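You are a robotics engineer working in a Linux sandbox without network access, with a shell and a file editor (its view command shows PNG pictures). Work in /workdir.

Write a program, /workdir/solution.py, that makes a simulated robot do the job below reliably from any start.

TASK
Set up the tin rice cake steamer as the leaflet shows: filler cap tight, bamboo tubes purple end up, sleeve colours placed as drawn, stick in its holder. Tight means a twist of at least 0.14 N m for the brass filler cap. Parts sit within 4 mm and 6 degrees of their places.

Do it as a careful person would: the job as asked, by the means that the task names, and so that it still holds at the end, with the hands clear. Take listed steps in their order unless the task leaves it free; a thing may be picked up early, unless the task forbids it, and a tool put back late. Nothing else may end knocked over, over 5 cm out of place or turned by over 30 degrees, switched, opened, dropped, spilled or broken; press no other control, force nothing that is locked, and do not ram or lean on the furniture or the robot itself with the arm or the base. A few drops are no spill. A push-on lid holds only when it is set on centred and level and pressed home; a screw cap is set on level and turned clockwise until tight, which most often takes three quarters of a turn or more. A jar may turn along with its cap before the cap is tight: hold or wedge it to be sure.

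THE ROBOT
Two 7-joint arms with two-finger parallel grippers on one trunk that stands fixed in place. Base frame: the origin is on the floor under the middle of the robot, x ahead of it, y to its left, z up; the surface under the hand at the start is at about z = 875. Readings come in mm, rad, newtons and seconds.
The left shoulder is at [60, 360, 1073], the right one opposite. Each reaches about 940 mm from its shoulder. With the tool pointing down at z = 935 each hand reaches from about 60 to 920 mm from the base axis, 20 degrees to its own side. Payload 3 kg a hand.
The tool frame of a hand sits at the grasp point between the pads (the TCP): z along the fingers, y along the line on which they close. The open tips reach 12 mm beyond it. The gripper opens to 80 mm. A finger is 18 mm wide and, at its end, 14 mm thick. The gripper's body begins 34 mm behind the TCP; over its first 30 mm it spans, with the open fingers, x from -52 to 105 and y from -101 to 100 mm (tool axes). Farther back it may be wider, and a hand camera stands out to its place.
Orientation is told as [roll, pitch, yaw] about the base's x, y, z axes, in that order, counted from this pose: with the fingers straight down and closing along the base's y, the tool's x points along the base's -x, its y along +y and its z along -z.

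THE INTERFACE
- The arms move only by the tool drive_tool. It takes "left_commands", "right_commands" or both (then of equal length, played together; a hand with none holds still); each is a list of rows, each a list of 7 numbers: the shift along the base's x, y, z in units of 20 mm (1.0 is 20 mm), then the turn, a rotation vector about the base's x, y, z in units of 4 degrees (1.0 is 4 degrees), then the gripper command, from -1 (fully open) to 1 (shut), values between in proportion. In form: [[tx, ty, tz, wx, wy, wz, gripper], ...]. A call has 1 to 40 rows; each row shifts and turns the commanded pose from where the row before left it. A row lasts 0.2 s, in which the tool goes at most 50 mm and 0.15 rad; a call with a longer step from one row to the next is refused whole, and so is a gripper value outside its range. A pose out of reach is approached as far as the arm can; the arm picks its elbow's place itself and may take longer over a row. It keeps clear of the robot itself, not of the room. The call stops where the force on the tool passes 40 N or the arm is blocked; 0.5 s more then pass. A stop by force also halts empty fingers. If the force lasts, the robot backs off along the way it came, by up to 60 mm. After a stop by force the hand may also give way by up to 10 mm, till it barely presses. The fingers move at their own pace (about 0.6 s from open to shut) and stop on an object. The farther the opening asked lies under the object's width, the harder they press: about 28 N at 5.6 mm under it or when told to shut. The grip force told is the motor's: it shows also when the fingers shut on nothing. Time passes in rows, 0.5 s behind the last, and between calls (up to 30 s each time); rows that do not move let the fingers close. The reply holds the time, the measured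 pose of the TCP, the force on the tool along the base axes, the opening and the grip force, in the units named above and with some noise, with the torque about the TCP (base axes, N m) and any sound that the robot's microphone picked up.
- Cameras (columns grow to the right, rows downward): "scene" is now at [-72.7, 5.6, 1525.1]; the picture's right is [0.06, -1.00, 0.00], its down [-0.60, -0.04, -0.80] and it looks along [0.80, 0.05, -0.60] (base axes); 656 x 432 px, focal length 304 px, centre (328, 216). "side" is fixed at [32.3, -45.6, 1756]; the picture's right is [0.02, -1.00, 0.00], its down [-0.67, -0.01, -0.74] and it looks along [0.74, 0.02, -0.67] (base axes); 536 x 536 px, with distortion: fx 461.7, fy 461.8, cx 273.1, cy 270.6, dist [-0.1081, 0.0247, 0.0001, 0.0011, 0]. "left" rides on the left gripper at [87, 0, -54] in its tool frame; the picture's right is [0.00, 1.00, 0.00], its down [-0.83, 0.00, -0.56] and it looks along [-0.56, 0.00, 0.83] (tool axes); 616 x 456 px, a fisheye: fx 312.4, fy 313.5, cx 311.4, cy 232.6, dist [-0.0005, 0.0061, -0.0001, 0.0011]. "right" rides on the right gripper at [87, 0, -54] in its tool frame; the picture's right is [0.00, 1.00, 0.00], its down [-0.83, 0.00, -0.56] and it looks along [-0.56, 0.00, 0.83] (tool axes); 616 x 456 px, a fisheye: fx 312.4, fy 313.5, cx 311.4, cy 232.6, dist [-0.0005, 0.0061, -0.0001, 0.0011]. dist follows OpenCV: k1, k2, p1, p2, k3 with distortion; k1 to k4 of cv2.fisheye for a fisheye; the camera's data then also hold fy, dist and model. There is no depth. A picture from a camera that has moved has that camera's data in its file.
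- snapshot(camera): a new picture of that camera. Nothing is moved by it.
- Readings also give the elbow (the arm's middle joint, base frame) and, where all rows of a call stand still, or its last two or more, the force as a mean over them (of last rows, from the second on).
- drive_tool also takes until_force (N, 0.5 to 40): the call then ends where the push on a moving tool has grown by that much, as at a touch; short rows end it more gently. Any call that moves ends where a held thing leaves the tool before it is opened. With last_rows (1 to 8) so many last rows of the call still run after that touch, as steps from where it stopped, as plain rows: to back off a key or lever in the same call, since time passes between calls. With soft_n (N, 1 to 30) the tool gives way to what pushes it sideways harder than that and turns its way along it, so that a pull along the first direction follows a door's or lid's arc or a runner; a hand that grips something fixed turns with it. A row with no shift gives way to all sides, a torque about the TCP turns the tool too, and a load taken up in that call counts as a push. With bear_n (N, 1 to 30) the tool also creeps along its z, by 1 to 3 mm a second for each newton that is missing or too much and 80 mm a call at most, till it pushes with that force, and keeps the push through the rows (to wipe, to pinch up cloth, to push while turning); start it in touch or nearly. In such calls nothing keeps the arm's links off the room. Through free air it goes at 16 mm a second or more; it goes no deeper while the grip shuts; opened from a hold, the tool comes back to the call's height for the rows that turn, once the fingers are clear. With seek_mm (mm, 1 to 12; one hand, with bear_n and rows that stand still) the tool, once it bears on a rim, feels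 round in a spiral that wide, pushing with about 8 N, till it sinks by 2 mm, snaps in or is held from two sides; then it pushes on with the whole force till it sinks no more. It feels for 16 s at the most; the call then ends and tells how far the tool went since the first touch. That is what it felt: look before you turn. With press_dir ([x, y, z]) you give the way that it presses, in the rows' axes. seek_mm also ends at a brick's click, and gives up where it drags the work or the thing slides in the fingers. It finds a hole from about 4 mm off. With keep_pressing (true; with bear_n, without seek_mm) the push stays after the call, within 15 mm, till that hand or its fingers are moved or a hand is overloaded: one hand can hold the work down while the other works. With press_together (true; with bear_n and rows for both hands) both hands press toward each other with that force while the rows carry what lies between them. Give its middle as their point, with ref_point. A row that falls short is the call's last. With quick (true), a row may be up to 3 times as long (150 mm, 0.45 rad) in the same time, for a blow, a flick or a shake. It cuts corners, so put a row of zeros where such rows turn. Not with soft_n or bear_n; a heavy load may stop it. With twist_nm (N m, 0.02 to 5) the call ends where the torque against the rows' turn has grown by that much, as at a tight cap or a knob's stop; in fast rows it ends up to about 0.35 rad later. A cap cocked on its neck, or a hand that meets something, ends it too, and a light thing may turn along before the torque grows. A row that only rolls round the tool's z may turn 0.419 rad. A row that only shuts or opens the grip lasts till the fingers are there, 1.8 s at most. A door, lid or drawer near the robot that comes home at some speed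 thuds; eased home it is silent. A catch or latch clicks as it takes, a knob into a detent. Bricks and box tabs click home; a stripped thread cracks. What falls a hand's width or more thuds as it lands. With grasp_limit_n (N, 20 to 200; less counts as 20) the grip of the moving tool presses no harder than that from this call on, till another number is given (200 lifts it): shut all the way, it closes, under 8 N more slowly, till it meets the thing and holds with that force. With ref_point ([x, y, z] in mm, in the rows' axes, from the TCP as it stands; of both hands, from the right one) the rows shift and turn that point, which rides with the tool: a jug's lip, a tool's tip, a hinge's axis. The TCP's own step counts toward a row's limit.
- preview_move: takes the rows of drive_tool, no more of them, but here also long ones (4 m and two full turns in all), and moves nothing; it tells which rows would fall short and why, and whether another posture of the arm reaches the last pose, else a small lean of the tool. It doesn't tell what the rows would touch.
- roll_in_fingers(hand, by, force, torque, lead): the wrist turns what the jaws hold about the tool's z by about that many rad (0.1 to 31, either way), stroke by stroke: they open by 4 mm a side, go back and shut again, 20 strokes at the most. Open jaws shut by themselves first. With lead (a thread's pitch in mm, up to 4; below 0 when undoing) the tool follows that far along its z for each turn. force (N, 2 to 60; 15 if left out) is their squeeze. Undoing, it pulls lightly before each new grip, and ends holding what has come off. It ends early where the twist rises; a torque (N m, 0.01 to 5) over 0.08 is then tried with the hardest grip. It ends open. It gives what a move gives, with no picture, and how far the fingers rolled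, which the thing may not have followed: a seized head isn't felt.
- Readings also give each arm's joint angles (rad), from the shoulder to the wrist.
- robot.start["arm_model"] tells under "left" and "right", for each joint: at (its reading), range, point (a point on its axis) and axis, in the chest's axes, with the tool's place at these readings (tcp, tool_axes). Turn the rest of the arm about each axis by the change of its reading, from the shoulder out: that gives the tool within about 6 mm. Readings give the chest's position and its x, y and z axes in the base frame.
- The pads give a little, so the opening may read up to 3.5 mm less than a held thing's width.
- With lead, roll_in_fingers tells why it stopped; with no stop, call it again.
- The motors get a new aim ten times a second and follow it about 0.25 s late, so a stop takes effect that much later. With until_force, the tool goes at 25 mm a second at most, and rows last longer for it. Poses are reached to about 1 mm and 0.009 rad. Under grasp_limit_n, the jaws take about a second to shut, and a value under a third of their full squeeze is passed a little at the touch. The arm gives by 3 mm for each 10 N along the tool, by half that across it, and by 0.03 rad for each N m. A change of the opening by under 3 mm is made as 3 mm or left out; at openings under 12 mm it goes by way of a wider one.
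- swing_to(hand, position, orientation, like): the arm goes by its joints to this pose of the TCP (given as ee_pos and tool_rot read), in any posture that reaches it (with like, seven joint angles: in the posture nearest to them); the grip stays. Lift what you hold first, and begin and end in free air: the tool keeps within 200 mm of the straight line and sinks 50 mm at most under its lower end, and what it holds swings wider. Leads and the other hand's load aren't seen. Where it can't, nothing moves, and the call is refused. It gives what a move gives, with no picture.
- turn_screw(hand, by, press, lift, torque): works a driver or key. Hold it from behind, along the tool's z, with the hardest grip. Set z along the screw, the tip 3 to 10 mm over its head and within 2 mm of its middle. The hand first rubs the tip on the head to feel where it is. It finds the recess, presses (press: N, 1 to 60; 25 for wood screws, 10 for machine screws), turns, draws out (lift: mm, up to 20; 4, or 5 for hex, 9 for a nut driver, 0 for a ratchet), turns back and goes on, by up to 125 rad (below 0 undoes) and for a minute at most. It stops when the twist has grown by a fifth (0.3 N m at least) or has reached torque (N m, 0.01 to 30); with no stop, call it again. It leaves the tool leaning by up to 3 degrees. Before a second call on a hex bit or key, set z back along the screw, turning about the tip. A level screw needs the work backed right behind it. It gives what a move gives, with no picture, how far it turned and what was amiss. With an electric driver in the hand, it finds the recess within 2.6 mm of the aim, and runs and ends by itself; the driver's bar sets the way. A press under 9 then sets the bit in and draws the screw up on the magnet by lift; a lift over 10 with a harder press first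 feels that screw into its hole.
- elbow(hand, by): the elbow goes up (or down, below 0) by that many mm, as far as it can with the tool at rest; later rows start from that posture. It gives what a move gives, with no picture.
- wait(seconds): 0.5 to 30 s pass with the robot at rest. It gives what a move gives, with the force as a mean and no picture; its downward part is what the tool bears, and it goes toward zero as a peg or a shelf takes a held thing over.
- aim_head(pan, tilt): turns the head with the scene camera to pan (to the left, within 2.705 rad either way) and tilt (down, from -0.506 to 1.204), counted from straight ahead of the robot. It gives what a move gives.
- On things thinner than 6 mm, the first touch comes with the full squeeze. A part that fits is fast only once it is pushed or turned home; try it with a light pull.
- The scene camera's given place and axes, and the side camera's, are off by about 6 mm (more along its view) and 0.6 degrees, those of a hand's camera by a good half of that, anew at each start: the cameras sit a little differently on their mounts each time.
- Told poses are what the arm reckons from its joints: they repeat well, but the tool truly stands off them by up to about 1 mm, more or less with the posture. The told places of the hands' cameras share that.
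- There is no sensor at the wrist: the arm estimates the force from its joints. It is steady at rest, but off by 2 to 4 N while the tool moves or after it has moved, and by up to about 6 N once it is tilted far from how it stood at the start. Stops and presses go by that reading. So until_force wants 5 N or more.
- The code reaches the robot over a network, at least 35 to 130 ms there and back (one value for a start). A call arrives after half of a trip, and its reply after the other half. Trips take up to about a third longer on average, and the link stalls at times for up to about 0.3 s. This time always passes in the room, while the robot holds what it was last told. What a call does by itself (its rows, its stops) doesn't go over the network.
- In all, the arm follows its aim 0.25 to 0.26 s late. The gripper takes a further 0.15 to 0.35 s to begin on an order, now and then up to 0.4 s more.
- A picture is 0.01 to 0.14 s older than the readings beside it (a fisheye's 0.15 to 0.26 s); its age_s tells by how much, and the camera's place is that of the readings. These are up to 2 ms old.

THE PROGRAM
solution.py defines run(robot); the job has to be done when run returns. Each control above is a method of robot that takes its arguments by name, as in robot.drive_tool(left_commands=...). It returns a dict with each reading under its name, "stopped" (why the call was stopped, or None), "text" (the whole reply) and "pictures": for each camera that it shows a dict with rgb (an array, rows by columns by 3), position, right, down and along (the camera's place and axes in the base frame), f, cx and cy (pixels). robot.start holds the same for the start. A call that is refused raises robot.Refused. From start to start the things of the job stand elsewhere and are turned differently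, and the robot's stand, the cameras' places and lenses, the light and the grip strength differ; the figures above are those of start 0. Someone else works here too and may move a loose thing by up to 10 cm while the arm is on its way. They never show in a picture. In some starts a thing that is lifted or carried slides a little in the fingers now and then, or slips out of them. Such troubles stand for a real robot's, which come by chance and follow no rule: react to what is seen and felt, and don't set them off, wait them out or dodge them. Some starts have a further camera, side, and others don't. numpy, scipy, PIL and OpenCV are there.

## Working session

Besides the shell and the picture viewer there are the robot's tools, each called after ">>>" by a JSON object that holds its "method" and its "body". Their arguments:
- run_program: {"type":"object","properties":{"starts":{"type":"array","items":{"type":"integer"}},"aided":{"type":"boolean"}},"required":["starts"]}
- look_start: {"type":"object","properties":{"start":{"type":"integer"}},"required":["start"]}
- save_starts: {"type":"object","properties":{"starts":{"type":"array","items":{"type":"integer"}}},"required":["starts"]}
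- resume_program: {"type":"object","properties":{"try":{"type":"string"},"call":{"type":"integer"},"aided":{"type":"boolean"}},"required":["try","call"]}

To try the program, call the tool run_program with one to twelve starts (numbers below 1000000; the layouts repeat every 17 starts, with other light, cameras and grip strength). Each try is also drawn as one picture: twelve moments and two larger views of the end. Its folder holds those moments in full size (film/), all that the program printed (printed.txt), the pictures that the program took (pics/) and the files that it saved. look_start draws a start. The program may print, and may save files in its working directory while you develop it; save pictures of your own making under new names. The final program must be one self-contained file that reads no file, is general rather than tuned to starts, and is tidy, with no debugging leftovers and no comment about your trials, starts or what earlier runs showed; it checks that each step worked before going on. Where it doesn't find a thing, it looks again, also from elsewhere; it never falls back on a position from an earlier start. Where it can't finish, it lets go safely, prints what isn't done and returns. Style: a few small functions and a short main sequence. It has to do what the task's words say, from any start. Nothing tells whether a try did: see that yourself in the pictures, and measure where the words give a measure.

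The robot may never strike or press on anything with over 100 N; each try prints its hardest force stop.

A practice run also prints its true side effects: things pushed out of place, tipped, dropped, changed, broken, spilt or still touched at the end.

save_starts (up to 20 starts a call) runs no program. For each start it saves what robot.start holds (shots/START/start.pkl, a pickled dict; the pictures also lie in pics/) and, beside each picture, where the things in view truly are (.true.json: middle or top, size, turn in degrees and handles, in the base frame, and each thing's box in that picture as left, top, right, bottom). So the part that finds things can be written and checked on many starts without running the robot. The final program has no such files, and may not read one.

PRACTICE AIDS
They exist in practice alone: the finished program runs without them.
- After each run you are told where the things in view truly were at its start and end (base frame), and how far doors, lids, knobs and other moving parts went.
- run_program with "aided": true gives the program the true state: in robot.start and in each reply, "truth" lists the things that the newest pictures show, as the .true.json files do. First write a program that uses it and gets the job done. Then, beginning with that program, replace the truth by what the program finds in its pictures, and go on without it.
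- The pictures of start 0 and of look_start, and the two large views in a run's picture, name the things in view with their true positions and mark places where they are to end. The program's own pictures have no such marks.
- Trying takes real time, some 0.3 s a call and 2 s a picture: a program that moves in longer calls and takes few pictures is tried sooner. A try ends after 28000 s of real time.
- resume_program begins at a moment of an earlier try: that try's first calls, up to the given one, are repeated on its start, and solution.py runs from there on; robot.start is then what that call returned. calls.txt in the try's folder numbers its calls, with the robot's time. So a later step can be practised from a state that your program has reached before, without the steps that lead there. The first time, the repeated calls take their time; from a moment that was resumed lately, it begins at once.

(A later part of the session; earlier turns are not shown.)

View /tmp/v.png

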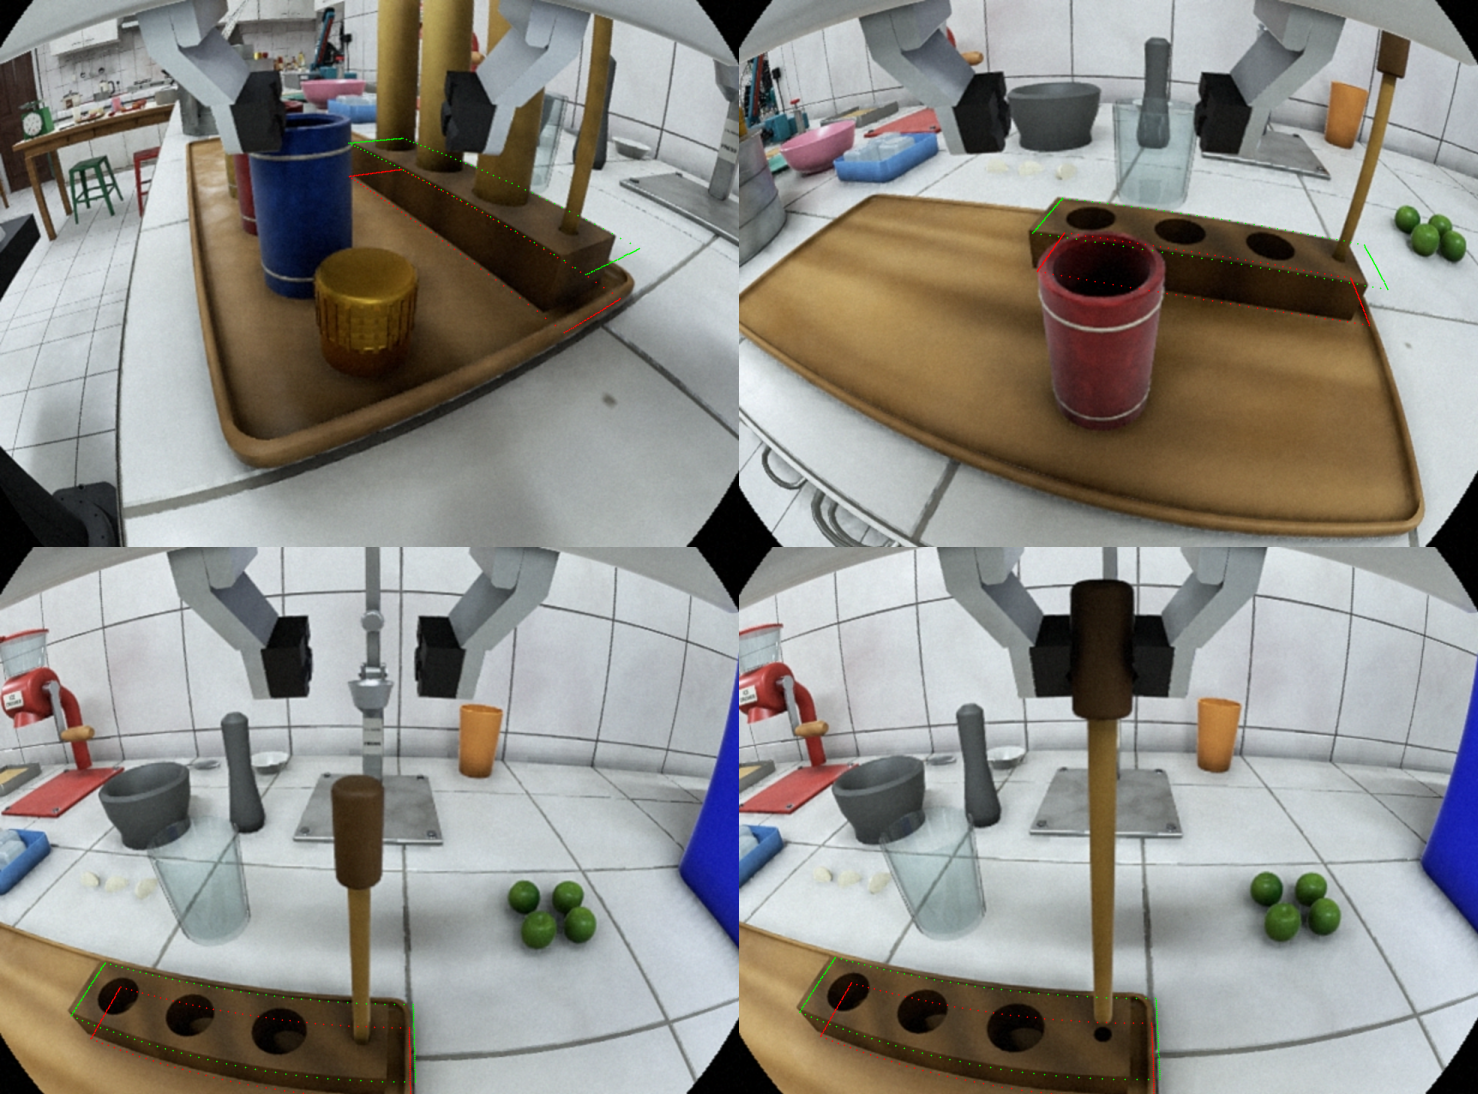

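```bash
cd /workdir; ls dev; wc -l dev/main.py; sed -n 1,260p dev/main.py
```

```text
__pycache__
a1.py
ba.py
base.py
build
buildtip
c1.py
clear.py
col.py
d1.py
d2.py
d3.py
ds.py
e1.py
e2.py
e3.py
e4.py
e5.py
e6.py
e7.py
e8.py
ed0.py
ex
f1.py
f2.py
geo.py
h1.py
h10.py
h2.py
h3.py
h4.py
h5.py
h6.py
h7.py
h8.py
h9.py
hd.pkl
hd.py
i1.py
i2.py
l1.py
l2.py
l3.py
l4.py
l5.py
l6.py
l7.py
l8.py
lg.py
main.py
main_026.py
main_044.py
marg.py
mc.py
meas.py
mont.py
mounts.pkl
mounts2.pkl
mv.py
py
r1.py
s1.py
see.py
show.py
sum
t1.py
tail.py
tip.py
tr.py
v1.py
v2.py
x_boiler.py
x_move.py
1041 dev/main.py
"""Set up the rice cake steamer as its leaflet shows: lid, filler cap, tubes, sleeves, stick.

Parts are found by matching models made of circles and cylinders to the hand cameras' pictures.
The right hand passes parts to the left one by way of the spot that the lid leaves free on the tray.
Lengths are in mm and angles in degrees. A hand's attitude is its (heading, forward lean).
"""
from contextlib import contextmanager, suppress
from dataclasses import dataclass, replace
from itertools import product

import cv2
import numpy as np
from numpy.linalg import norm
from scipy.spatial.transform import Rotation

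UP, FLAT = np.array([0., 0., 1.]), np.array([1., 1., 0.])
COUNTER, TRAY = 875, 881
HEIGHTS = {'boiler': COUNTER, 'leaflet': 936}
TIGHT = .14                 # N m
TRIES = 8


class Mishap(Exception):
    """Something did not go as planned; the step may be tried again."""


@contextmanager
def tolerated(title):
    try:
        yield
    except Mishap as mishap:
        print(f'{title}: {mishap}')


def polar(radius, angle):
    angle = np.radians(angle)
    return radius * np.stack([np.cos(angle), np.sin(angle), 0 * angle], -1)


def turned(vector):
    return Rotation.from_rotvec(np.asarray(vector, float), degrees=True).as_matrix()


def turn_between(old, new):
    return Rotation.from_matrix(new @ old.T).as_rotvec(degrees=True)


def bearing(vector):
    return np.degrees(np.arctan2(vector[1], vector[0]))


def wrapped(angle):
    return (angle + 180) % 360 - 180


def unit(vectors):
    return vectors / (norm(vectors, axis=-1, keepdims=True) + 1e-12)


def best_first(items, merits):
    return [items[index] for index in np.argsort(np.negative(merits), kind='stable')]


def grid(radius, step):
    line = np.arange(-(radius // step), radius // step + 1) * step
    return np.array([(x, y, 0.) for x in line for y in line])


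def box(*sides, step):
    lines = [np.linspace(low, high, int((high - low) / step) + 2) for low, high in sides]
    return np.array(list(product(*lines)))


# ---------------------------------------------------------------- the parts

@dataclass(eq=False)
class Shape:
    """A part in its own frame: the origin is the middle of its foot, z points up along it."""
    solids: list = ()       # cylinders: x, y, radius, bottom, top, radius of the bore
    rings: list = ()        # circles that show as edges: x, y, radius, z
    paint: list = ()        # circles that show in a colour: x, y, radius, z, colour
    lit: list = ()          # the same for a part that lies, if its flank looks lighter then
    foot: list = ()         # more rings, which give weight to the foot of a part in the hand
    bulk: list = ()         # more cylinders, only to keep clear of
    matt: bool = True       # whether the sides of the cylinders show as edges
    keyed: bool = False     # whether its heading matters
    least: float = .42      # the likeness from which it counts as seen
    grip: tuple = ()        # height of the grip, width there, leans of the hand
    entry: tuple = ()       # how deep it goes into or over its base, and how much of that it slides by itself
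    play: list = ((0, 0, 0),)   # turns by which it may be off its known pose
    mark: object = None     # a shape that shows at one of its ends only

    @property
    def length(self):
        return self.solids[0][3] + self.solids[-1][4]


SOCKETS = [polar(50, angle)[:2] for angle in (65, -65, 180)]
PIPE_AT, HOLDER_AT = polar(55, 0)[:2], polar(96.5, -130)[:2]
SCALE = .415                # of the leaflet's view from above
SWIVEL = [UP * angle for angle in (0, -6, 6)]

BOILER = Shape([(0, 0, 79.5, 0, 105, 77.5), (*PIPE_AT, 8.7, 20, 118, 0), (*HOLDER_AT, 8.2, 25, 83, 0)],
               [(0, 0, 76.7, 105.8), (0, 0, 79.9, 105), (*PIPE_AT, 5.5, 120), (*HOLDER_AT, 5.7, 84)],
               [(0, 0, 76, 85, 'tin'), (*PIPE_AT, 3, 105, 'warm')],
               bulk=[(0, y, 30, 0, 93, 0) for y in (-90, 90)], keyed=True, play=SWIVEL)
PIPE = Shape([(0, 0, 8.7, -11, -3, 0)], [(0, 0, 5.5, 0)], [(0, 0, 7, -2, 'warm')])
HOLDER = Shape([(0, 0, 8.2, -59, -1, 0)], [(0, 0, 5.7, 0)], [(0, 0, 2, 0, 'dark')], matt=False)
LID = Shape([(0, 0, 82.6, 8.5, 10, 0)] + [(*at, 19, 10, 34, 18) for at in SOCKETS],
            [(0, 0, 82.6, 10.1), (*PIPE_AT, 9.9, 10.3)]
            + [(*at, *ring) for at in SOCKETS for ring in ((15.9, 32.3), (19.2, 33.3), (4.7, 10.6))],
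            [(0, 0, 74, 10, 'tin')], foot=[(0, 0, 83.4, 9.5)] + [(*at, 20.4, 10.8) for at in SOCKETS],
            bulk=[(0, 0, 77, 0, 10, 0)], matt=False, keyed=True, play=SWIVEL, grip=(26, 39, (10, 20)), entry=(24, 0))
CAP = Shape([(0, 0, 15.9, 1, 31, 0)], [(0, 0, 15.5, 31.8), (0, 0, 15.7, .8)], [(0, 0, 9, 20, 'brass')],
            grip=(27, 31, (12, 0, 24)), entry=(5, 0), mark=Shape(rings=[(0, 0, 10, 0)]))
TUBE = Shape([(0, 0, 15, 2, 148, 11)], [(0, 0, 13.7, 150.1), (0, 0, 11, 150.2), (0, 0, 14.8, 1)],
             [(0, 0, 5, 145, 'purple'), (0, 0, 12.5, 148, 'warm'), (0, 0, 8, 60, 'warm')],
             grip=(132, 30, (20, 30)), entry=(24, 0), mark=Shape([], [(0, 0, 11, 150)], [(0, 0, 4, 146, 'purple')]))
SLEEVE = Shape([(0, 0, 20.5, 1, 70, 18.5)],
               [(0, 0, 20.4, 69.8), (0, 0, 15.7, 68.5), (0, 0, 20.5, 61), (0, 0, 20.8, 9.7), (0, 0, 20.4, .8)],
               grip=(64, 40, (20, 30)), entry=(126, 38))
SLEEVES = {colour: replace(SLEEVE, paint=[(0, 0, 18.8, 68, colour)]) for colour in ('red', 'blue', 'yellow')}
STICK = Shape([(0, 0, 4, 2, 139, 0), (0, 0, 8, 142, 174, 0)], [(0, 0, 6.8, 175.4), (0, 0, 7.4, 141), (0, 0, 3.9, .8)],
              [(0, 0, 3, 146, 'brown'), (0, 0, 3, 172, 'warm'), (0, 0, 1, 110, 'warm')],
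              [(0, 0, 4, 149, 'tan'), (0, 0, 4, 165, 'tan'), (0, 0, 1, 30, 'pale'), (0, 0, 1, 110, 'pale')],
              [(0, 0, 3.9, .8)] * 3, least=.35, grip=(159, 15, (28, 38)), entry=(60, 0), play=grid(3, 3))
LEAFLET = Shape([], [(0, 0, 34.5, 0), (*SCALE * PIPE_AT, 6.7, 0)] + [(*SCALE * at, 8.7, 0) for at in SOCKETS],
                [(*SCALE * PIPE_AT, 3, 0, 'warm'), (0, 0, 6, 0, 'tin')],
                bulk=[(x, y, 35, -120, 0, 0) for x in range(-40, 215, 35) for y in range(-30, 200, 55)], least=.5)
TUBES = ['left tube', 'right tube', 'front tube']
SHAPES = {'boiler': BOILER, 'leaflet': LEAFLET, 'pipe': PIPE, 'holder': HOLDER, 'lid': LID,
          **dict.fromkeys(TUBES, TUBE), **{colour + ' sleeve': shape for colour, shape in SLEEVES.items()},
          'cap': CAP, 'stick': STICK}
PARTS = [name for name, shape in SHAPES.items() if shape.grip]

# The least and the most hue, saturation and brightness; white has the brightness 1.
COLOURS = {'tin': ((-30, 0, 0), (330, .3, 9)), 'dark': ((-30, 0, 0), (330, 1, .35)), 'warm': ((20, .35, 0), (50, 1, 9)),
           'brass': ((32, .62, .12), (50, 1, 9)), 'brown': ((18, .4, 0), (40, 1, .4)),
           'tan': ((18, .4, 0), (38, 1, .58)), 'pale': ((32, .35, .35), (50, 1, 9)),
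           'purple': ((255, .22, 0), (330, 1, 9)), 'yellow': ((33, .4, 0), (55, 1, 9)),
           'red': ((-25, .25, 0), (15, 1, 9)), 'blue': ((200, .2, 0), (250, 1, 9))}

# How freely a fit may shift a thing along x, y and z and turn it about them.
LEVEL, LOOSE, HELD, FREE = (5, 5, .3, 0, 0, 3), (5, 5, 2, .7, .7, 3), (3, 3, 3, 1, 1, 0), (5, 5, 3, 3, 3, 3)


class Thing:
    """A shape at a place. score tells how well it was last seen there; a lost thing is no longer there."""

    def __init__(self, shape, at, axes=np.eye(3)):
        self.shape, self.at, self.axes = shape, np.array(at, float), axes
        self.score, self.lost = 0, False

    @property
    def heading(self):
        return bearing(self.axes[:, 0])

    @property
    def tilt(self):
        return np.degrees(np.arccos(np.clip(self.axes[2, 2], -1, 1)))

    @property
    def lying(self):
        return self.tilt > 45

    @property
    def middle(self):
        return self.point(UP * self.shape.length / 2)

    def standing(self, height):
        return Thing(self.shape, self.at * FLAT + height * UP, turned(UP * self.heading))

    def flipped(self):
        return Thing(self.shape, self.point(UP * self.shape.length), self.axes * (1, -1, -1))

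    def point(self, local):
        return self.at + np.asarray(local, float) @ self.axes.T

    def local(self, points):
        return (points - self.at) @ self.axes

    def distance(self, points):
        x, y, radius, bottom, top, _ = np.array([*self.shape.solids, *self.shape.bulk]).T
        u, v, w = self.local(points).T[..., None]
        return np.maximum(np.hypot(u - x, v - y) - radius, np.maximum(w - top, bottom - w)).min()

    def hides(self, points, eye):
        """Tell for each point whether this thing is in its way to the eye."""
        points = self.local(points)
        rays, hidden = unit(self.local(eye) - points) + 1e-9, np.zeros(len(points), bool)
        for x, y, radius, bottom, top, bore in self.shape.solids:
            off, flat = points[:, :2] - (x, y), (rays[:, :2] ** 2).sum(1)
            nearest = -(off * rays[:, :2]).sum(1) / flat
            miss = (off ** 2).sum(1) - flat * nearest ** 2
            half = np.sqrt(np.maximum((radius - .4) ** 2 - miss, 0) / flat)
            ends = np.sort((np.array([[bottom + .3], [top - .3]]) - points[:, 2]) / rays[:, 2], 0)
            enters, leaves = np.maximum(nearest - half, ends[0]).clip(0), np.minimum(nearest + half, ends[1])
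            farthest = miss + flat * np.maximum(nearest - enters, leaves - nearest) ** 2
            hidden |= (enters < leaves) & (farthest > bore ** 2)
        return hidden

    def outline(self, eye, others=(), gap=2.5):
        """Give points on the edges that the eye can see, and the way that the edge runs at each."""
        points, ways = [], []
        for x, y, radius, z in self.shape.rings:
            angles = np.linspace(0, 360, int(25 * radius ** .5 / gap), endpoint=False)
            points.append((x, y, z) + polar(radius, angles))
            ways.append(polar(1, angles + 90))
        for (x, y, radius, bottom, top, _), side in product(self.shape.solids if self.shape.matt else (), (-1, 1)):
            sight = self.local(eye)[:2] - (x, y)
            if norm(sight) > radius:
                heights = np.arange(bottom + 2, top - 1, 1.5 * gap)[:, None]
                angle = bearing(sight) + side * np.degrees(np.arccos(radius / norm(sight)))
                points.append((x, y, 0) + polar(radius, angle) + heights * UP)
                ways.append(0 * heights + UP)
        points, ways = self.point(np.vstack(points)), np.vstack(ways) @ self.axes.T
        seen = ~np.any([thing.hides(points, eye) for thing in (self, *others)], 0)
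        return points[seen], ways[seen]


def laid(shape, floor, way):
    """Give a shape that lies with its middle over a point of the floor and its top toward a bearing."""
    foot = floor + UP * shape.solids[-1][2] - polar(shape.length / 2, way)
    return Thing(shape, foot, turned(UP * way) @ turned((0, 90, 0)))


def joined(base, parts):
    """Give one thing made of a base and the parts that stand upright on it."""
    solids, rings = list(base.shape.solids), list(base.shape.rings)
    for part in parts:
        x, y, z = base.local(part.at)
        solids += [np.add(solid, (x, y, 0, z, z, 0)) for solid in part.shape.solids]
        rings += [np.add(ring, (x, y, 0, z)) for ring in part.shape.rings]
    return Thing(replace(base.shape, solids=solids, rings=rings), base.at, base.axes)


# ---------------------------------------------------------------- seeing

def sample(image, pixels, outside=0):
    return cv2.remap(image, pixels.astype(np.float32), None, cv2.INTER_LINEAR, borderValue=outside)


class View:
    """A hand camera's picture. mount is the shift and turn by which the camera sits off its told place."""

    def __init__(self, picture, mount):
        self.picture, self.mount = picture, mount
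        self.told = Rotation.from_matrix([picture[axis] for axis in ('right', 'down', 'along')]).as_matrix()
        rgb = picture['rgb'].astype(np.float32)
        white = rgb[rgb.min(2) >= np.percentile(rgb.min(2), 70)].mean(0)
        self.rgb = cv2.GaussianBlur(rgb / white, (0, 0), .7)
        across, down = (cv2.Sobel(self.rgb, -1, *order, scale=1 / 8) for order in ((1, 0), (0, 1)))
        grain = np.dstack([(across ** 2 - down ** 2).sum(2), 2 * (across * down).sum(2)])
        self.grain = cv2.GaussianBlur(grain / ((across ** 2 + down ** 2).sum(2, keepdims=True) + .02 ** 2), (0, 0), 1)
        hsv = cv2.cvtColor(self.rgb, cv2.COLOR_RGB2HSV)
        hsv[..., 0] = (hsv[..., 0] + 30) % 360 - 30
        self.masks = {colour: cv2.inRange(hsv, *bounds) for colour, bounds in COLOURS.items()}

    @property
    def eye(self):
```

```bash
cd /workdir; sed -n 260,660p dev/main.py
```

```text
    def eye(self):
        return self.picture['position'] + self.mount[:3] @ self.told

    def project(self, points):
        lens, ahead = self.picture, (points - self.eye) @ (self.told.T @ turned(self.mount[3:]))
        aside = np.hypot(ahead[..., 0], ahead[..., 1]) + 1e-9
        angle = np.arctan2(aside, ahead[..., 2])
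        scale = angle * np.polyval([*lens['dist'][::-1], 1], angle ** 2) / aside
        return ahead[..., :2] * scale[..., None] * (lens['f'], lens['fy']) + (lens['cx'], lens['cy'])

    def shows(self, pixels):
        return ((pixels > 4) & (pixels < np.array(self.rgb.shape[1::-1]) - 5)).all(-1)

    def normals(self, points, ways):
        return unit(self.project(points + .1 * ways) - self.project(points))[:, ::-1] * (1, -1)

    def edges(self, pixels, normals, reach):
        """Tell how far along each normal the best edge lies, and how plain it is."""
        steps = np.arange(-reach - .5, reach + .6, .5)
        line = sample(self.rgb, pixels[:, None] + steps[:, None] * normals[:, None])
        slope, steps = norm(line[:, 2:] - line[:, :-2], axis=2), steps[2:-2]
        before, here, after = slope[:, :-2], slope[:, 1:-1], slope[:, 2:]
        peaks = (here > before) * (here >= after) * np.sqrt(here) * np.exp(-(steps / reach) ** 2)
        best = np.arange(len(pixels)), peaks.argmax(1)
        shift = steps[best[1]] + .25 * (before - after)[best] / np.minimum((before - 2 * here + after)[best], -1e-9)
        found = (peaks[best] > 0) & self.shows(pixels)
        return found * shift, found * here[best] ** 2 / (here[best] ** 2 + .04 ** 2)

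    def misfit(self, thing, others, reach):
        """Give for each point of the outline: how it follows the thing and the mount, its miss, its weight."""
        points, ways = thing.outline(self.eye, others)
        if not len(points):
            return np.zeros((0, 14))
        pixels, normals = self.project(points), self.normals(points, ways)
        slope = np.stack([((self.project(points + step) - pixels) * normals).sum(1) * 10 for step in .1 * np.eye(3)], 1)
        return np.column_stack([slope, np.radians(np.cross(points - thing.at, slope)), -slope @ self.told.T,
                                -np.radians(np.cross(points - self.eye, slope)) @ self.told.T,
                                *self.edges(pixels, normals, reach)])

    def likeness(self, thing, others=(), shifts=np.zeros((1, 3))):
        """Rate, up to 1, how well edges and colours agree with the thing at each of the shifts."""
        points, ways = thing.outline(self.eye, others, gap=4)
        if not len(points):
            return np.zeros(len(shifts))
        x, y = self.normals(points, ways).T
        grain = sample(self.grain, self.project(points + shifts[:, None]))
        score = (grain * np.c_[x * x - y * y, 2 * x * y]).sum((1, 2))
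        whole = len(thing.outline(self.eye, gap=4)[0] if others else points)
        score /= max(self.shows(self.project(points)).sum(), .4 * whole)
        for x, y, radius, z, colour in thing.lying and thing.shape.lit or thing.shape.paint:
            if colour != 'purple' or unit(thing.local(self.eye) - (x, y, z))[2] > .3:
                points = thing.point((x, y, z) + polar(radius, np.arange(0, 360, 30))) + shifts[:, None]
                score *= np.minimum(1, .2 + sample(self.masks[colour], self.project(points), 255).mean(1) / 200)
        return score


def fit(views, thing, give, others=(), reaches=(6, 4, 3, 2.5, 2.5), mount_give=(0,) * 6):
    """Move the thing, and with mount_give the camera too, till its outline lies on the pictures' edges."""
    give, total = np.r_[give, mount_give], np.zeros(12)
    for reach in reaches:
        table = np.vstack([view.misfit(thing, others, reach) for view in views])
        rows, misses, step = table[:, :12] * give, table[:, 12], np.zeros(12)
        for scale in np.linspace(1, .25, 6) * reach:
            weighted = rows.T * table[:, 13] / (2 + 2 * ((misses - rows @ step) / scale) ** 2) ** 2
            step = np.linalg.solve(weighted @ rows + np.eye(12), weighted @ misses - total)
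        total += step
        step *= give
        thing.at, thing.axes = thing.at + step[:3], turned(step[3:6]) @ thing.axes
        views[0].mount += step[6:]


def detect(views, poses, radius, give, others=(), doubt=1):
    """Find a thing within a radius of one of the given poses, or give None."""
    shape, shifts, guesses, wide = poses[0].shape, grid(min(radius, 25), 2), [], radius > 25

    def free(thing):
        return not wide or all(other.distance(thing.point(np.outer((.5, .9), UP * shape.length))) > 8
                               for other in others)

    for pose, cell in product(poses, grid(radius + 24, 50)):
        thing = Thing(shape, pose.at + cell, pose.axes)
        if not wide or views[0].shows(views[0].project(thing.point(UP * shape.rings[0][3]))):
            thing.at += shifts[views[0].likeness(thing, () if wide else others, shifts).argmax()]
            if free(thing):
                guesses.append(thing)
    guesses = best_first(guesses, [sum(view.likeness(thing)[0] for view in views) for thing in guesses])[:12]
    for thing in guesses:
        fit(views, thing, give, others)
        thing.score = np.mean([view.likeness(thing, others) for view in views]) * free(thing)
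    seen = [thing for thing in guesses if thing.score >= shape.least * doubt]
    return max(seen, key=lambda thing: thing.score, default=None)


def discover(views, shape, around, others):
    """Find a shape that stands anywhere near a point, at its height, or give None."""
    if shape is LEAFLET:
        poses = [Thing(shape, around, turned(UP * heading) @ turned((0, -60, 0))) for heading in (-12, 0, 12)]
        return detect(views, poses, 300, FREE)
    if not shape.keyed:
        return detect(views, [Thing(shape, around)], 300, LOOSE, others)
    rim = replace(shape, solids=shape.solids[:1], rings=shape.rings[:1], paint=shape.paint[:1])
    rim = detect(views, [Thing(rim, around)], 300, LOOSE)
    if rim:
        poses = [Thing(shape, rim.at, turned(UP * heading)) for heading in range(0, 360, 5)]
        return detect(views, poses, 3, LOOSE, others)


def discover_fallen(views, shape, around, others):
    """Find a shape that lies on the tray or the counter near a point, or give None."""
    poses = [laid(shape, around * FLAT + UP * (TRAY + COUNTER) / 2, way) for way in range(0, 360, 6)]
    return detect(views, poses, 200, FREE, others, doubt=.8)


def right_way_round(view, thing):
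    """Give a lying thing with its top at the right end, by whether its mark shows at the end near the eye."""
    mark = thing.shape.mark
    if not mark:
        return thing
    near, far = sorted((thing, thing.flipped()), key=lambda end: norm(end.point(UP * mark.rings[0][3]) - view.eye))
    return near if view.likeness(Thing(mark, near.at, near.axes), shifts=grid(2, 1)).max() > .4 else far


def refind_held(view, thing, pinch, across):
    """Give the pose of a thing that may have slid or swung about the point where it is pinched."""
    shape, guesses = replace(thing.shape, rings=[*thing.shape.rings, *thing.shape.foot]), []
    slides = np.arange(-32, 8)[:, None] * thing.axes[:, 2]
    for ahead, turn in product((-4, 0, 4), np.unique(np.multiply(shape.play, FLAT), axis=0)):
        at = pinch + turned(turn) @ (thing.at - pinch) + ahead * np.cross(across, thing.axes[:, 2])
        guess = Thing(shape, at, turned(turn) @ thing.axes)
        guess.at += slides[view.likeness(guess, shifts=slides).argmax()]
        fit([view], guess, HELD, reaches=(8, 6, 4, 3, 2.5, 2.5))
        misses, weights = view.misfit(guess, (), 3).T[12:]
        guesses.append((np.mean(weights / (1 + misses ** 2)) - .003 * norm(guess.at - thing.at), guess.at, guess.axes))
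    return max(guesses, key=lambda guess: guess[0])[1:]


# ---------------------------------------------------------------- moving

DOWN = np.diag([-1., 1., -1.])
CAMERA, GAZE = np.array([87., 0., -54.]), unit(np.array([-.4, 0., 1.]))
BODY = np.vstack([box((-32, 32), (-102, 102), (-90, -34), step=14), box((32, 105), (-16, 16), (-75, -34), step=14),
                  box((-50, -46), (-20, 20), (-70, -46), step=14), box((-55, 55), (-55, 55), (-260, -100), step=40)])
FINGER = np.vstack([box((-9, 9), (0, 14), (-8, 12), step=10), box((-10, 10), (8, 26), (-34, -18), step=10)])
STRETCH = 700               # of the arm from its shoulder, less the wrist's offset
STROKE = (55, 12), (-65, 12)    # the attitudes between which the left hand turns the cap
NUDGES = [0 * UP, *polar(1.8, np.array([0, 180, 90, 270]))]


def tool_axes(attitude):
    return turned(UP * attitude[0]) @ turned((0, -attitude[1], 0)) @ DOWN


class Hand:
    """An arm with its gripper and camera. at, attitude and axes are its commanded pose."""

    def __init__(self, robot, side):
        self.robot, self.side, self.reply = robot, side, robot.start
        self.outward = 1 if side == 'left' else -1
        self.shoulder = np.array(robot.start['chest position']) + (60, 360 * self.outward, 0)
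        self.home, self.posture = np.array([520., 380 * self.outward, 1210]), self.read('joint angles')
        self.mount, self.attitude, self.opening = np.zeros(6), np.zeros(2), 80
        self.load = self.hold = self.origin = None
        self.take_pose()

    def read(self, name):
        return np.array(self.reply[f'{self.side}_{name}'], float)

    def take_pose(self):
        self.at = self.read('ee_pos')
        self.axes = Rotation.from_euler('xyz', self.read('tool_rot')).as_matrix() @ DOWN
        heading = self.attitude[0] + wrapped(bearing(self.axes[:, 1]) - 90 - self.attitude[0])
        self.attitude = np.array([heading, bearing((-self.axes[2, 2], self.axes[:, 2] @ polar(1, heading)))])

    def commands(self, rows):
        return {self.side + '_commands': [[*map(float, row), 1 - self.opening / 40] for row in rows]}

    def plan(self, to, attitude, step=35, turn=7):
        askew, swing = turn_between(tool_axes(self.attitude), self.axes), attitude - self.attitude
        shares = np.linspace(0, 1, int(max(norm(to - self.at) / step, (abs(swing).sum() + norm(askew)) / turn)) + 2)
        axes = [turned(askew * (1 - share)) @ tool_axes(self.attitude + share * swing) for share in shares]
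        return [[*(to - self.at) * shares[1] / 20, *turn_between(old, new) / 4] for old, new in zip(axes, axes[1:])]

    def move(self, to, attitude=None, step=35, turn=7, rest=3, **guard):
        """Go straight to a pose. With a guard, tell whether a touch ended the move."""
        attitude = self.attitude if attitude is None else np.array(attitude, float)
        rows = self.plan(to, attitude, step, turn) + [[0] * 6] * rest
        for first in range(0, len(rows), 40):
            self.reply = self.robot.drive_tool(**self.commands(rows[first:first + 40]), **guard)
            if self.reply['stopped']:
                break
        stopped, miss = self.reply['stopped'], norm(self.read('ee_pos') - to)
        short = 'out of reach' in self.reply['text'] and miss > 2
        self.at, self.attitude, self.axes = np.array(to, float), attitude, tool_axes(attitude)
        if stopped or miss > 1.6:
            self.take_pose()
        if self.load:
            self.load.at, self.load.axes = self.at + self.axes @ self.hold.at, self.axes @ self.hold.axes
            if 'left the tool' in (stopped or '') or self.read('width') < self.load.shape.grip[1] - 6:
                self.load.lost, self.load = True, None
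                raise Mishap('it slipped out of the fingers')
        if (stopped and not guard) or (short and not stopped):
            raise Mishap(f'the {self.side} arm did not get through')
        return bool(stopped)

    def relax(self):
        """Bring the shoulder back to its usual posture, if it has drifted far from that."""
        if abs(self.read('joint angles') - self.posture)[[0, 2]].sum() > 1.2:
            with suppress(self.robot.Refused):
                self.reply = self.robot.swing_to(hand=self.side, position=self.at.tolist(), like=self.posture.tolist(),
                                                 orientation=self.read('tool_rot').tolist())
                self.take_pose()

    def open(self, opening):
        self.opening, self.load = opening, None
        self.reply = self.robot.drive_tool(**self.commands([[0] * 6]))

    def grip(self, width):
        self.open(0)
        if abs(self.read('width') - width) > 4:
            self.open(width + 14)
            raise Mishap('the fingers missed it')

    def carry(self, thing):
        """Note how a thing sits in the fingers."""
        self.load, self.hold = thing, Thing(thing.shape, (thing.at - self.at) @ self.axes, self.axes.T @ thing.axes)

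    def placing(self, at, attitude):
        """Give the pose at an attitude that brings the load's foot to a point."""
        return at - tool_axes(attitude) @ self.hold.at, attitude

    def upright(self, at, heading):
        """Give the pose at a heading in which the load stands at a point, as upright as the camera's bracket allows."""
        lean = bearing((-self.hold.axes[2, 2], -self.hold.axes[0, 2]))
        return self.placing(at, (heading, min(lean, 14 + self.load.shape.grip[0] / 2)))

    def matching(self, thing):
        """Give the heading at which the load is turned like a thing."""
        return self.attitude[0] + wrapped(thing.heading - self.load.heading)

    def stances(self, at):
        return [self.upright(at, heading) for heading in self.headings(at)]

    def headings(self, at):
        """List the headings that the hand can take at a point, the easier first."""
        return [bearing(at - self.shoulder) + side for side in sorted(range(-110, 111, 10), key=abs)]

    def unwound(self, at, heading):
        """Add or take off a full turn, so that the heading is within the wrist's range at a point."""
        middle = bearing(at - self.shoulder) - 45 * self.outward
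        return middle + wrapped(heading - middle)

    def allows(self, at, attitude):
        """Tell whether the wrist stays on the shoulder's side of the hand, unless the hand leans little."""
        lean, outward = abs(attitude[1]), unit((at - self.shoulder) * FLAT)
        return lean < 20 or tool_axes(attitude)[:, 2] @ outward > .6 * np.sin(np.radians(lean))

    def span(self, at):
        return norm((at - self.shoulder) * FLAT)

    def look(self):
        return View(self.robot.snapshot(camera=self.side)['pictures'][self.side], self.mount)

    def stretch(self, at, attitude):
        along = tool_axes(attitude)[:, 2]
        wrist = at - 207 * along - self.shoulder
        return np.hypot(wrist @ along, norm(np.cross(wrist, along)) - 88)

    def reaches(self, high, low, attitude):
        rows = self.plan(high, np.array(attitude, float), 80, 15) + [[*(low - high) / 20, 0, 0, 0]]
        return 'fall short' not in self.robot.preview_move(**self.commands(rows))['text']

    def room(self, at, attitude, things, opening=None):
        """Tell how far the hand would be from the things and the counter; with no opening given, its load too."""
        finger = FINGER + (0, (opening or self.read('width')) / 2, 0)
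        points = [BODY, finger, finger * (1, -1, 1)]
        if self.load and not opening:
            for x, y, radius, bottom, top, _ in (*self.load.shape.solids, *self.load.shape.bulk):
                points += [self.hold.point((x, y, z) + polar(radius, np.arange(0, 360, 30))) for z in (bottom, top)]
        points = at + np.vstack(points) @ tool_axes(attitude).T
        return min([points[:, 2].min() - COUNTER] + [thing.distance(points) for thing in things])

    def merit(self, at, attitude, rise, things, opening):
        """Rate a pose by the room for the open hand, less what the arm lacks to reach it and to rise from it."""
        stretch = max(self.stretch(at, attitude), self.stretch(at + rise * UP, attitude))
        return min(self.room(at, attitude, things, opening), 12) + min(0, STRETCH - stretch)


# ---------------------------------------------------------------- the job

# Spots on the tray, from where the lid lay: to pass a part from hand to hand, and to get one out of the way.
RELAY, SIDING = grid(30, 15) + (-25, 15, 0), np.array([(55., y, 0.) for y in (-60, 0, 60)])


class Job:
    """What is known of the counter, and the moves that build the steamer on it."""

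    def __init__(self, robot):
        self.robot, self.left, self.right = robot, Hand(robot, 'left'), Hand(robot, 'right')
        self.things, self.fitted, self.spare = {}, [], None
        self.seats = {'lid': ('boiler', (0, 0, 98)),
                      'pipe': ('lid', (*PIPE_AT, 22)), 'cap': ('pipe', (0, 0, -5)),
                      'holder': ('lid', (*HOLDER_AT, -14)), 'stick': ('holder', (0, 0, -60)),
                      **{tube: ('lid', (*at, 10)) for tube, at in zip(TUBES, SOCKETS)}}

    def others(self, *names):
        return [thing for name, thing in self.things.items() if name not in names and not thing.lost]

    def nearer(self, at):
        return min((self.left, self.right), key=lambda hand: hand.span(at))

    def seat(self, name):
        base, place = self.seats[name]
        return Thing(SHAPES[name], self.things[base].point(place), turned(UP * self.things[base].heading))

    # -- getting about

    def travel(self, hand, to, attitude, alone=True):
        """Go to a pose by the lowest clear way, after the other hand has made room."""
        if alone:
            self.make_way(hand)
        things = [thing for thing in self.others() if thing is not hand.load]
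        for height in np.arange(min(hand.at[2], to[2]), 1300, 10):
            start, end = (at * FLAT + UP * max(at[2], height) for at in (hand.at, to))
            way = zip(np.linspace(start, end, 16), np.linspace(hand.attitude, attitude, 16))
            if all(hand.room(*pose, things) > 10 for pose in way):
                break
        if start[2] > hand.at[2] + 1:
            hand.move(start, step=25, rest=1)
        if end[2] > to[2] + 1:
            hand.move(end, attitude, rest=1)
        hand.move(to, attitude)

    def park(self, hand):
        if norm(hand.at - hand.home) > 5:
            self.travel(hand, hand.home, (0, 0), alone=False)
            hand.relax()

    def make_way(self, hand):
        self.park(self.right if hand is self.left else self.left)

    def choose(self, hand, options, rise, things, opening):
        """Pick from poses, the better first, one with room for the open hand and in reach from above."""
        self.make_way(hand)
        merits = [hand.merit(*option, rise, things, opening) - .05 * rank for rank, option in enumerate(options)]
        for at, attitude in best_first(options, merits)[:12]:
            if hand.room(at, attitude, things, opening) > 1 and hand.reaches(at + rise * UP, at, attitude):
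                return at, attitude
        raise Mishap(f'there is no room for the {hand.side} hand')

    def look_at(self, hand, point, heading, distance, lean=0):
        for farther, more in product((0, 40, 80), (0, 10, 20, 30)):
            attitude = (heading, lean + more)
            to = point - tool_axes(attitude) @ (CAMERA + (distance + farther) * GAZE)
            if hand.stretch(to, attitude) < STRETCH and hand.room(to, attitude, self.others(), 80) > 20:
                self.travel(hand, to, attitude)
                hand.open(80)
                return hand.look()
        raise Mishap(f'the {hand.side} hand cannot look there')

    # -- finding things

    def lookouts(self, hand, around):
        """Give pairs of views of the counter round a point, each from another side."""
        for offset, heading in ((0, 0), (-100, 30), (100, -30), (0, 60), (0, -60)):
            middle = around * FLAT + (0, offset, TRAY)
            with tolerated('While searching'):
                points = [middle + polar(side, heading + 90) for side in (-50, 50)]
                yield middle, [self.look_at(hand, point, heading, 410) for point in points]

    def search(self, hand, names, around, height=TRAY):
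        """Look for things till all are found. A round part that was seen before may have fallen over since."""
        missing, decoys = list(names), []
        for middle, views in self.lookouts(hand, around):
            for name in list(missing):
                shape, others = SHAPES[name], self.others(*missing)
                thing = discover(views, shape, middle * FLAT + UP * HEIGHTS.get(name, height), others)
                if name in self.things and shape.grip and not shape.keyed and not (thing and thing.score > .6):
                    fallen = discover_fallen(views, shape, middle, others + decoys)
                    if fallen and not (thing and thing.score > fallen.score):
                        decoys.append(fallen)
                        thing = self.examine(fallen, others) or thing
                if thing:
                    self.things[name] = thing
                    missing.remove(name)
            if not missing:
                return
        raise Mishap('cannot find the ' + ', '.join(missing))

    def examine(self, thing, others):
        """Look closely along a lying part. Give it with its top at the right end, or None if it isn't there."""
        for hand in sorted((self.left, self.right), key=lambda hand: hand.span(thing.middle)):
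            ahead = bearing(thing.middle - hand.shoulder)
            side = wrapped(2 * (bearing(thing.axes[:, 2]) - ahead)) / 2
            with tolerated('While looking closely'):
                views = [self.look_at(hand, thing.middle, ahead + turn, 220, lean=20)
                         for turn in (side, side - np.copysign(50, side))]
                found = detect(views, [thing], 14, FREE, others, doubt=.9)
                if found:
                    return right_way_round(views[0], found)

    def sight(self, views, name, radius, give, near=None, doubt=1):
```

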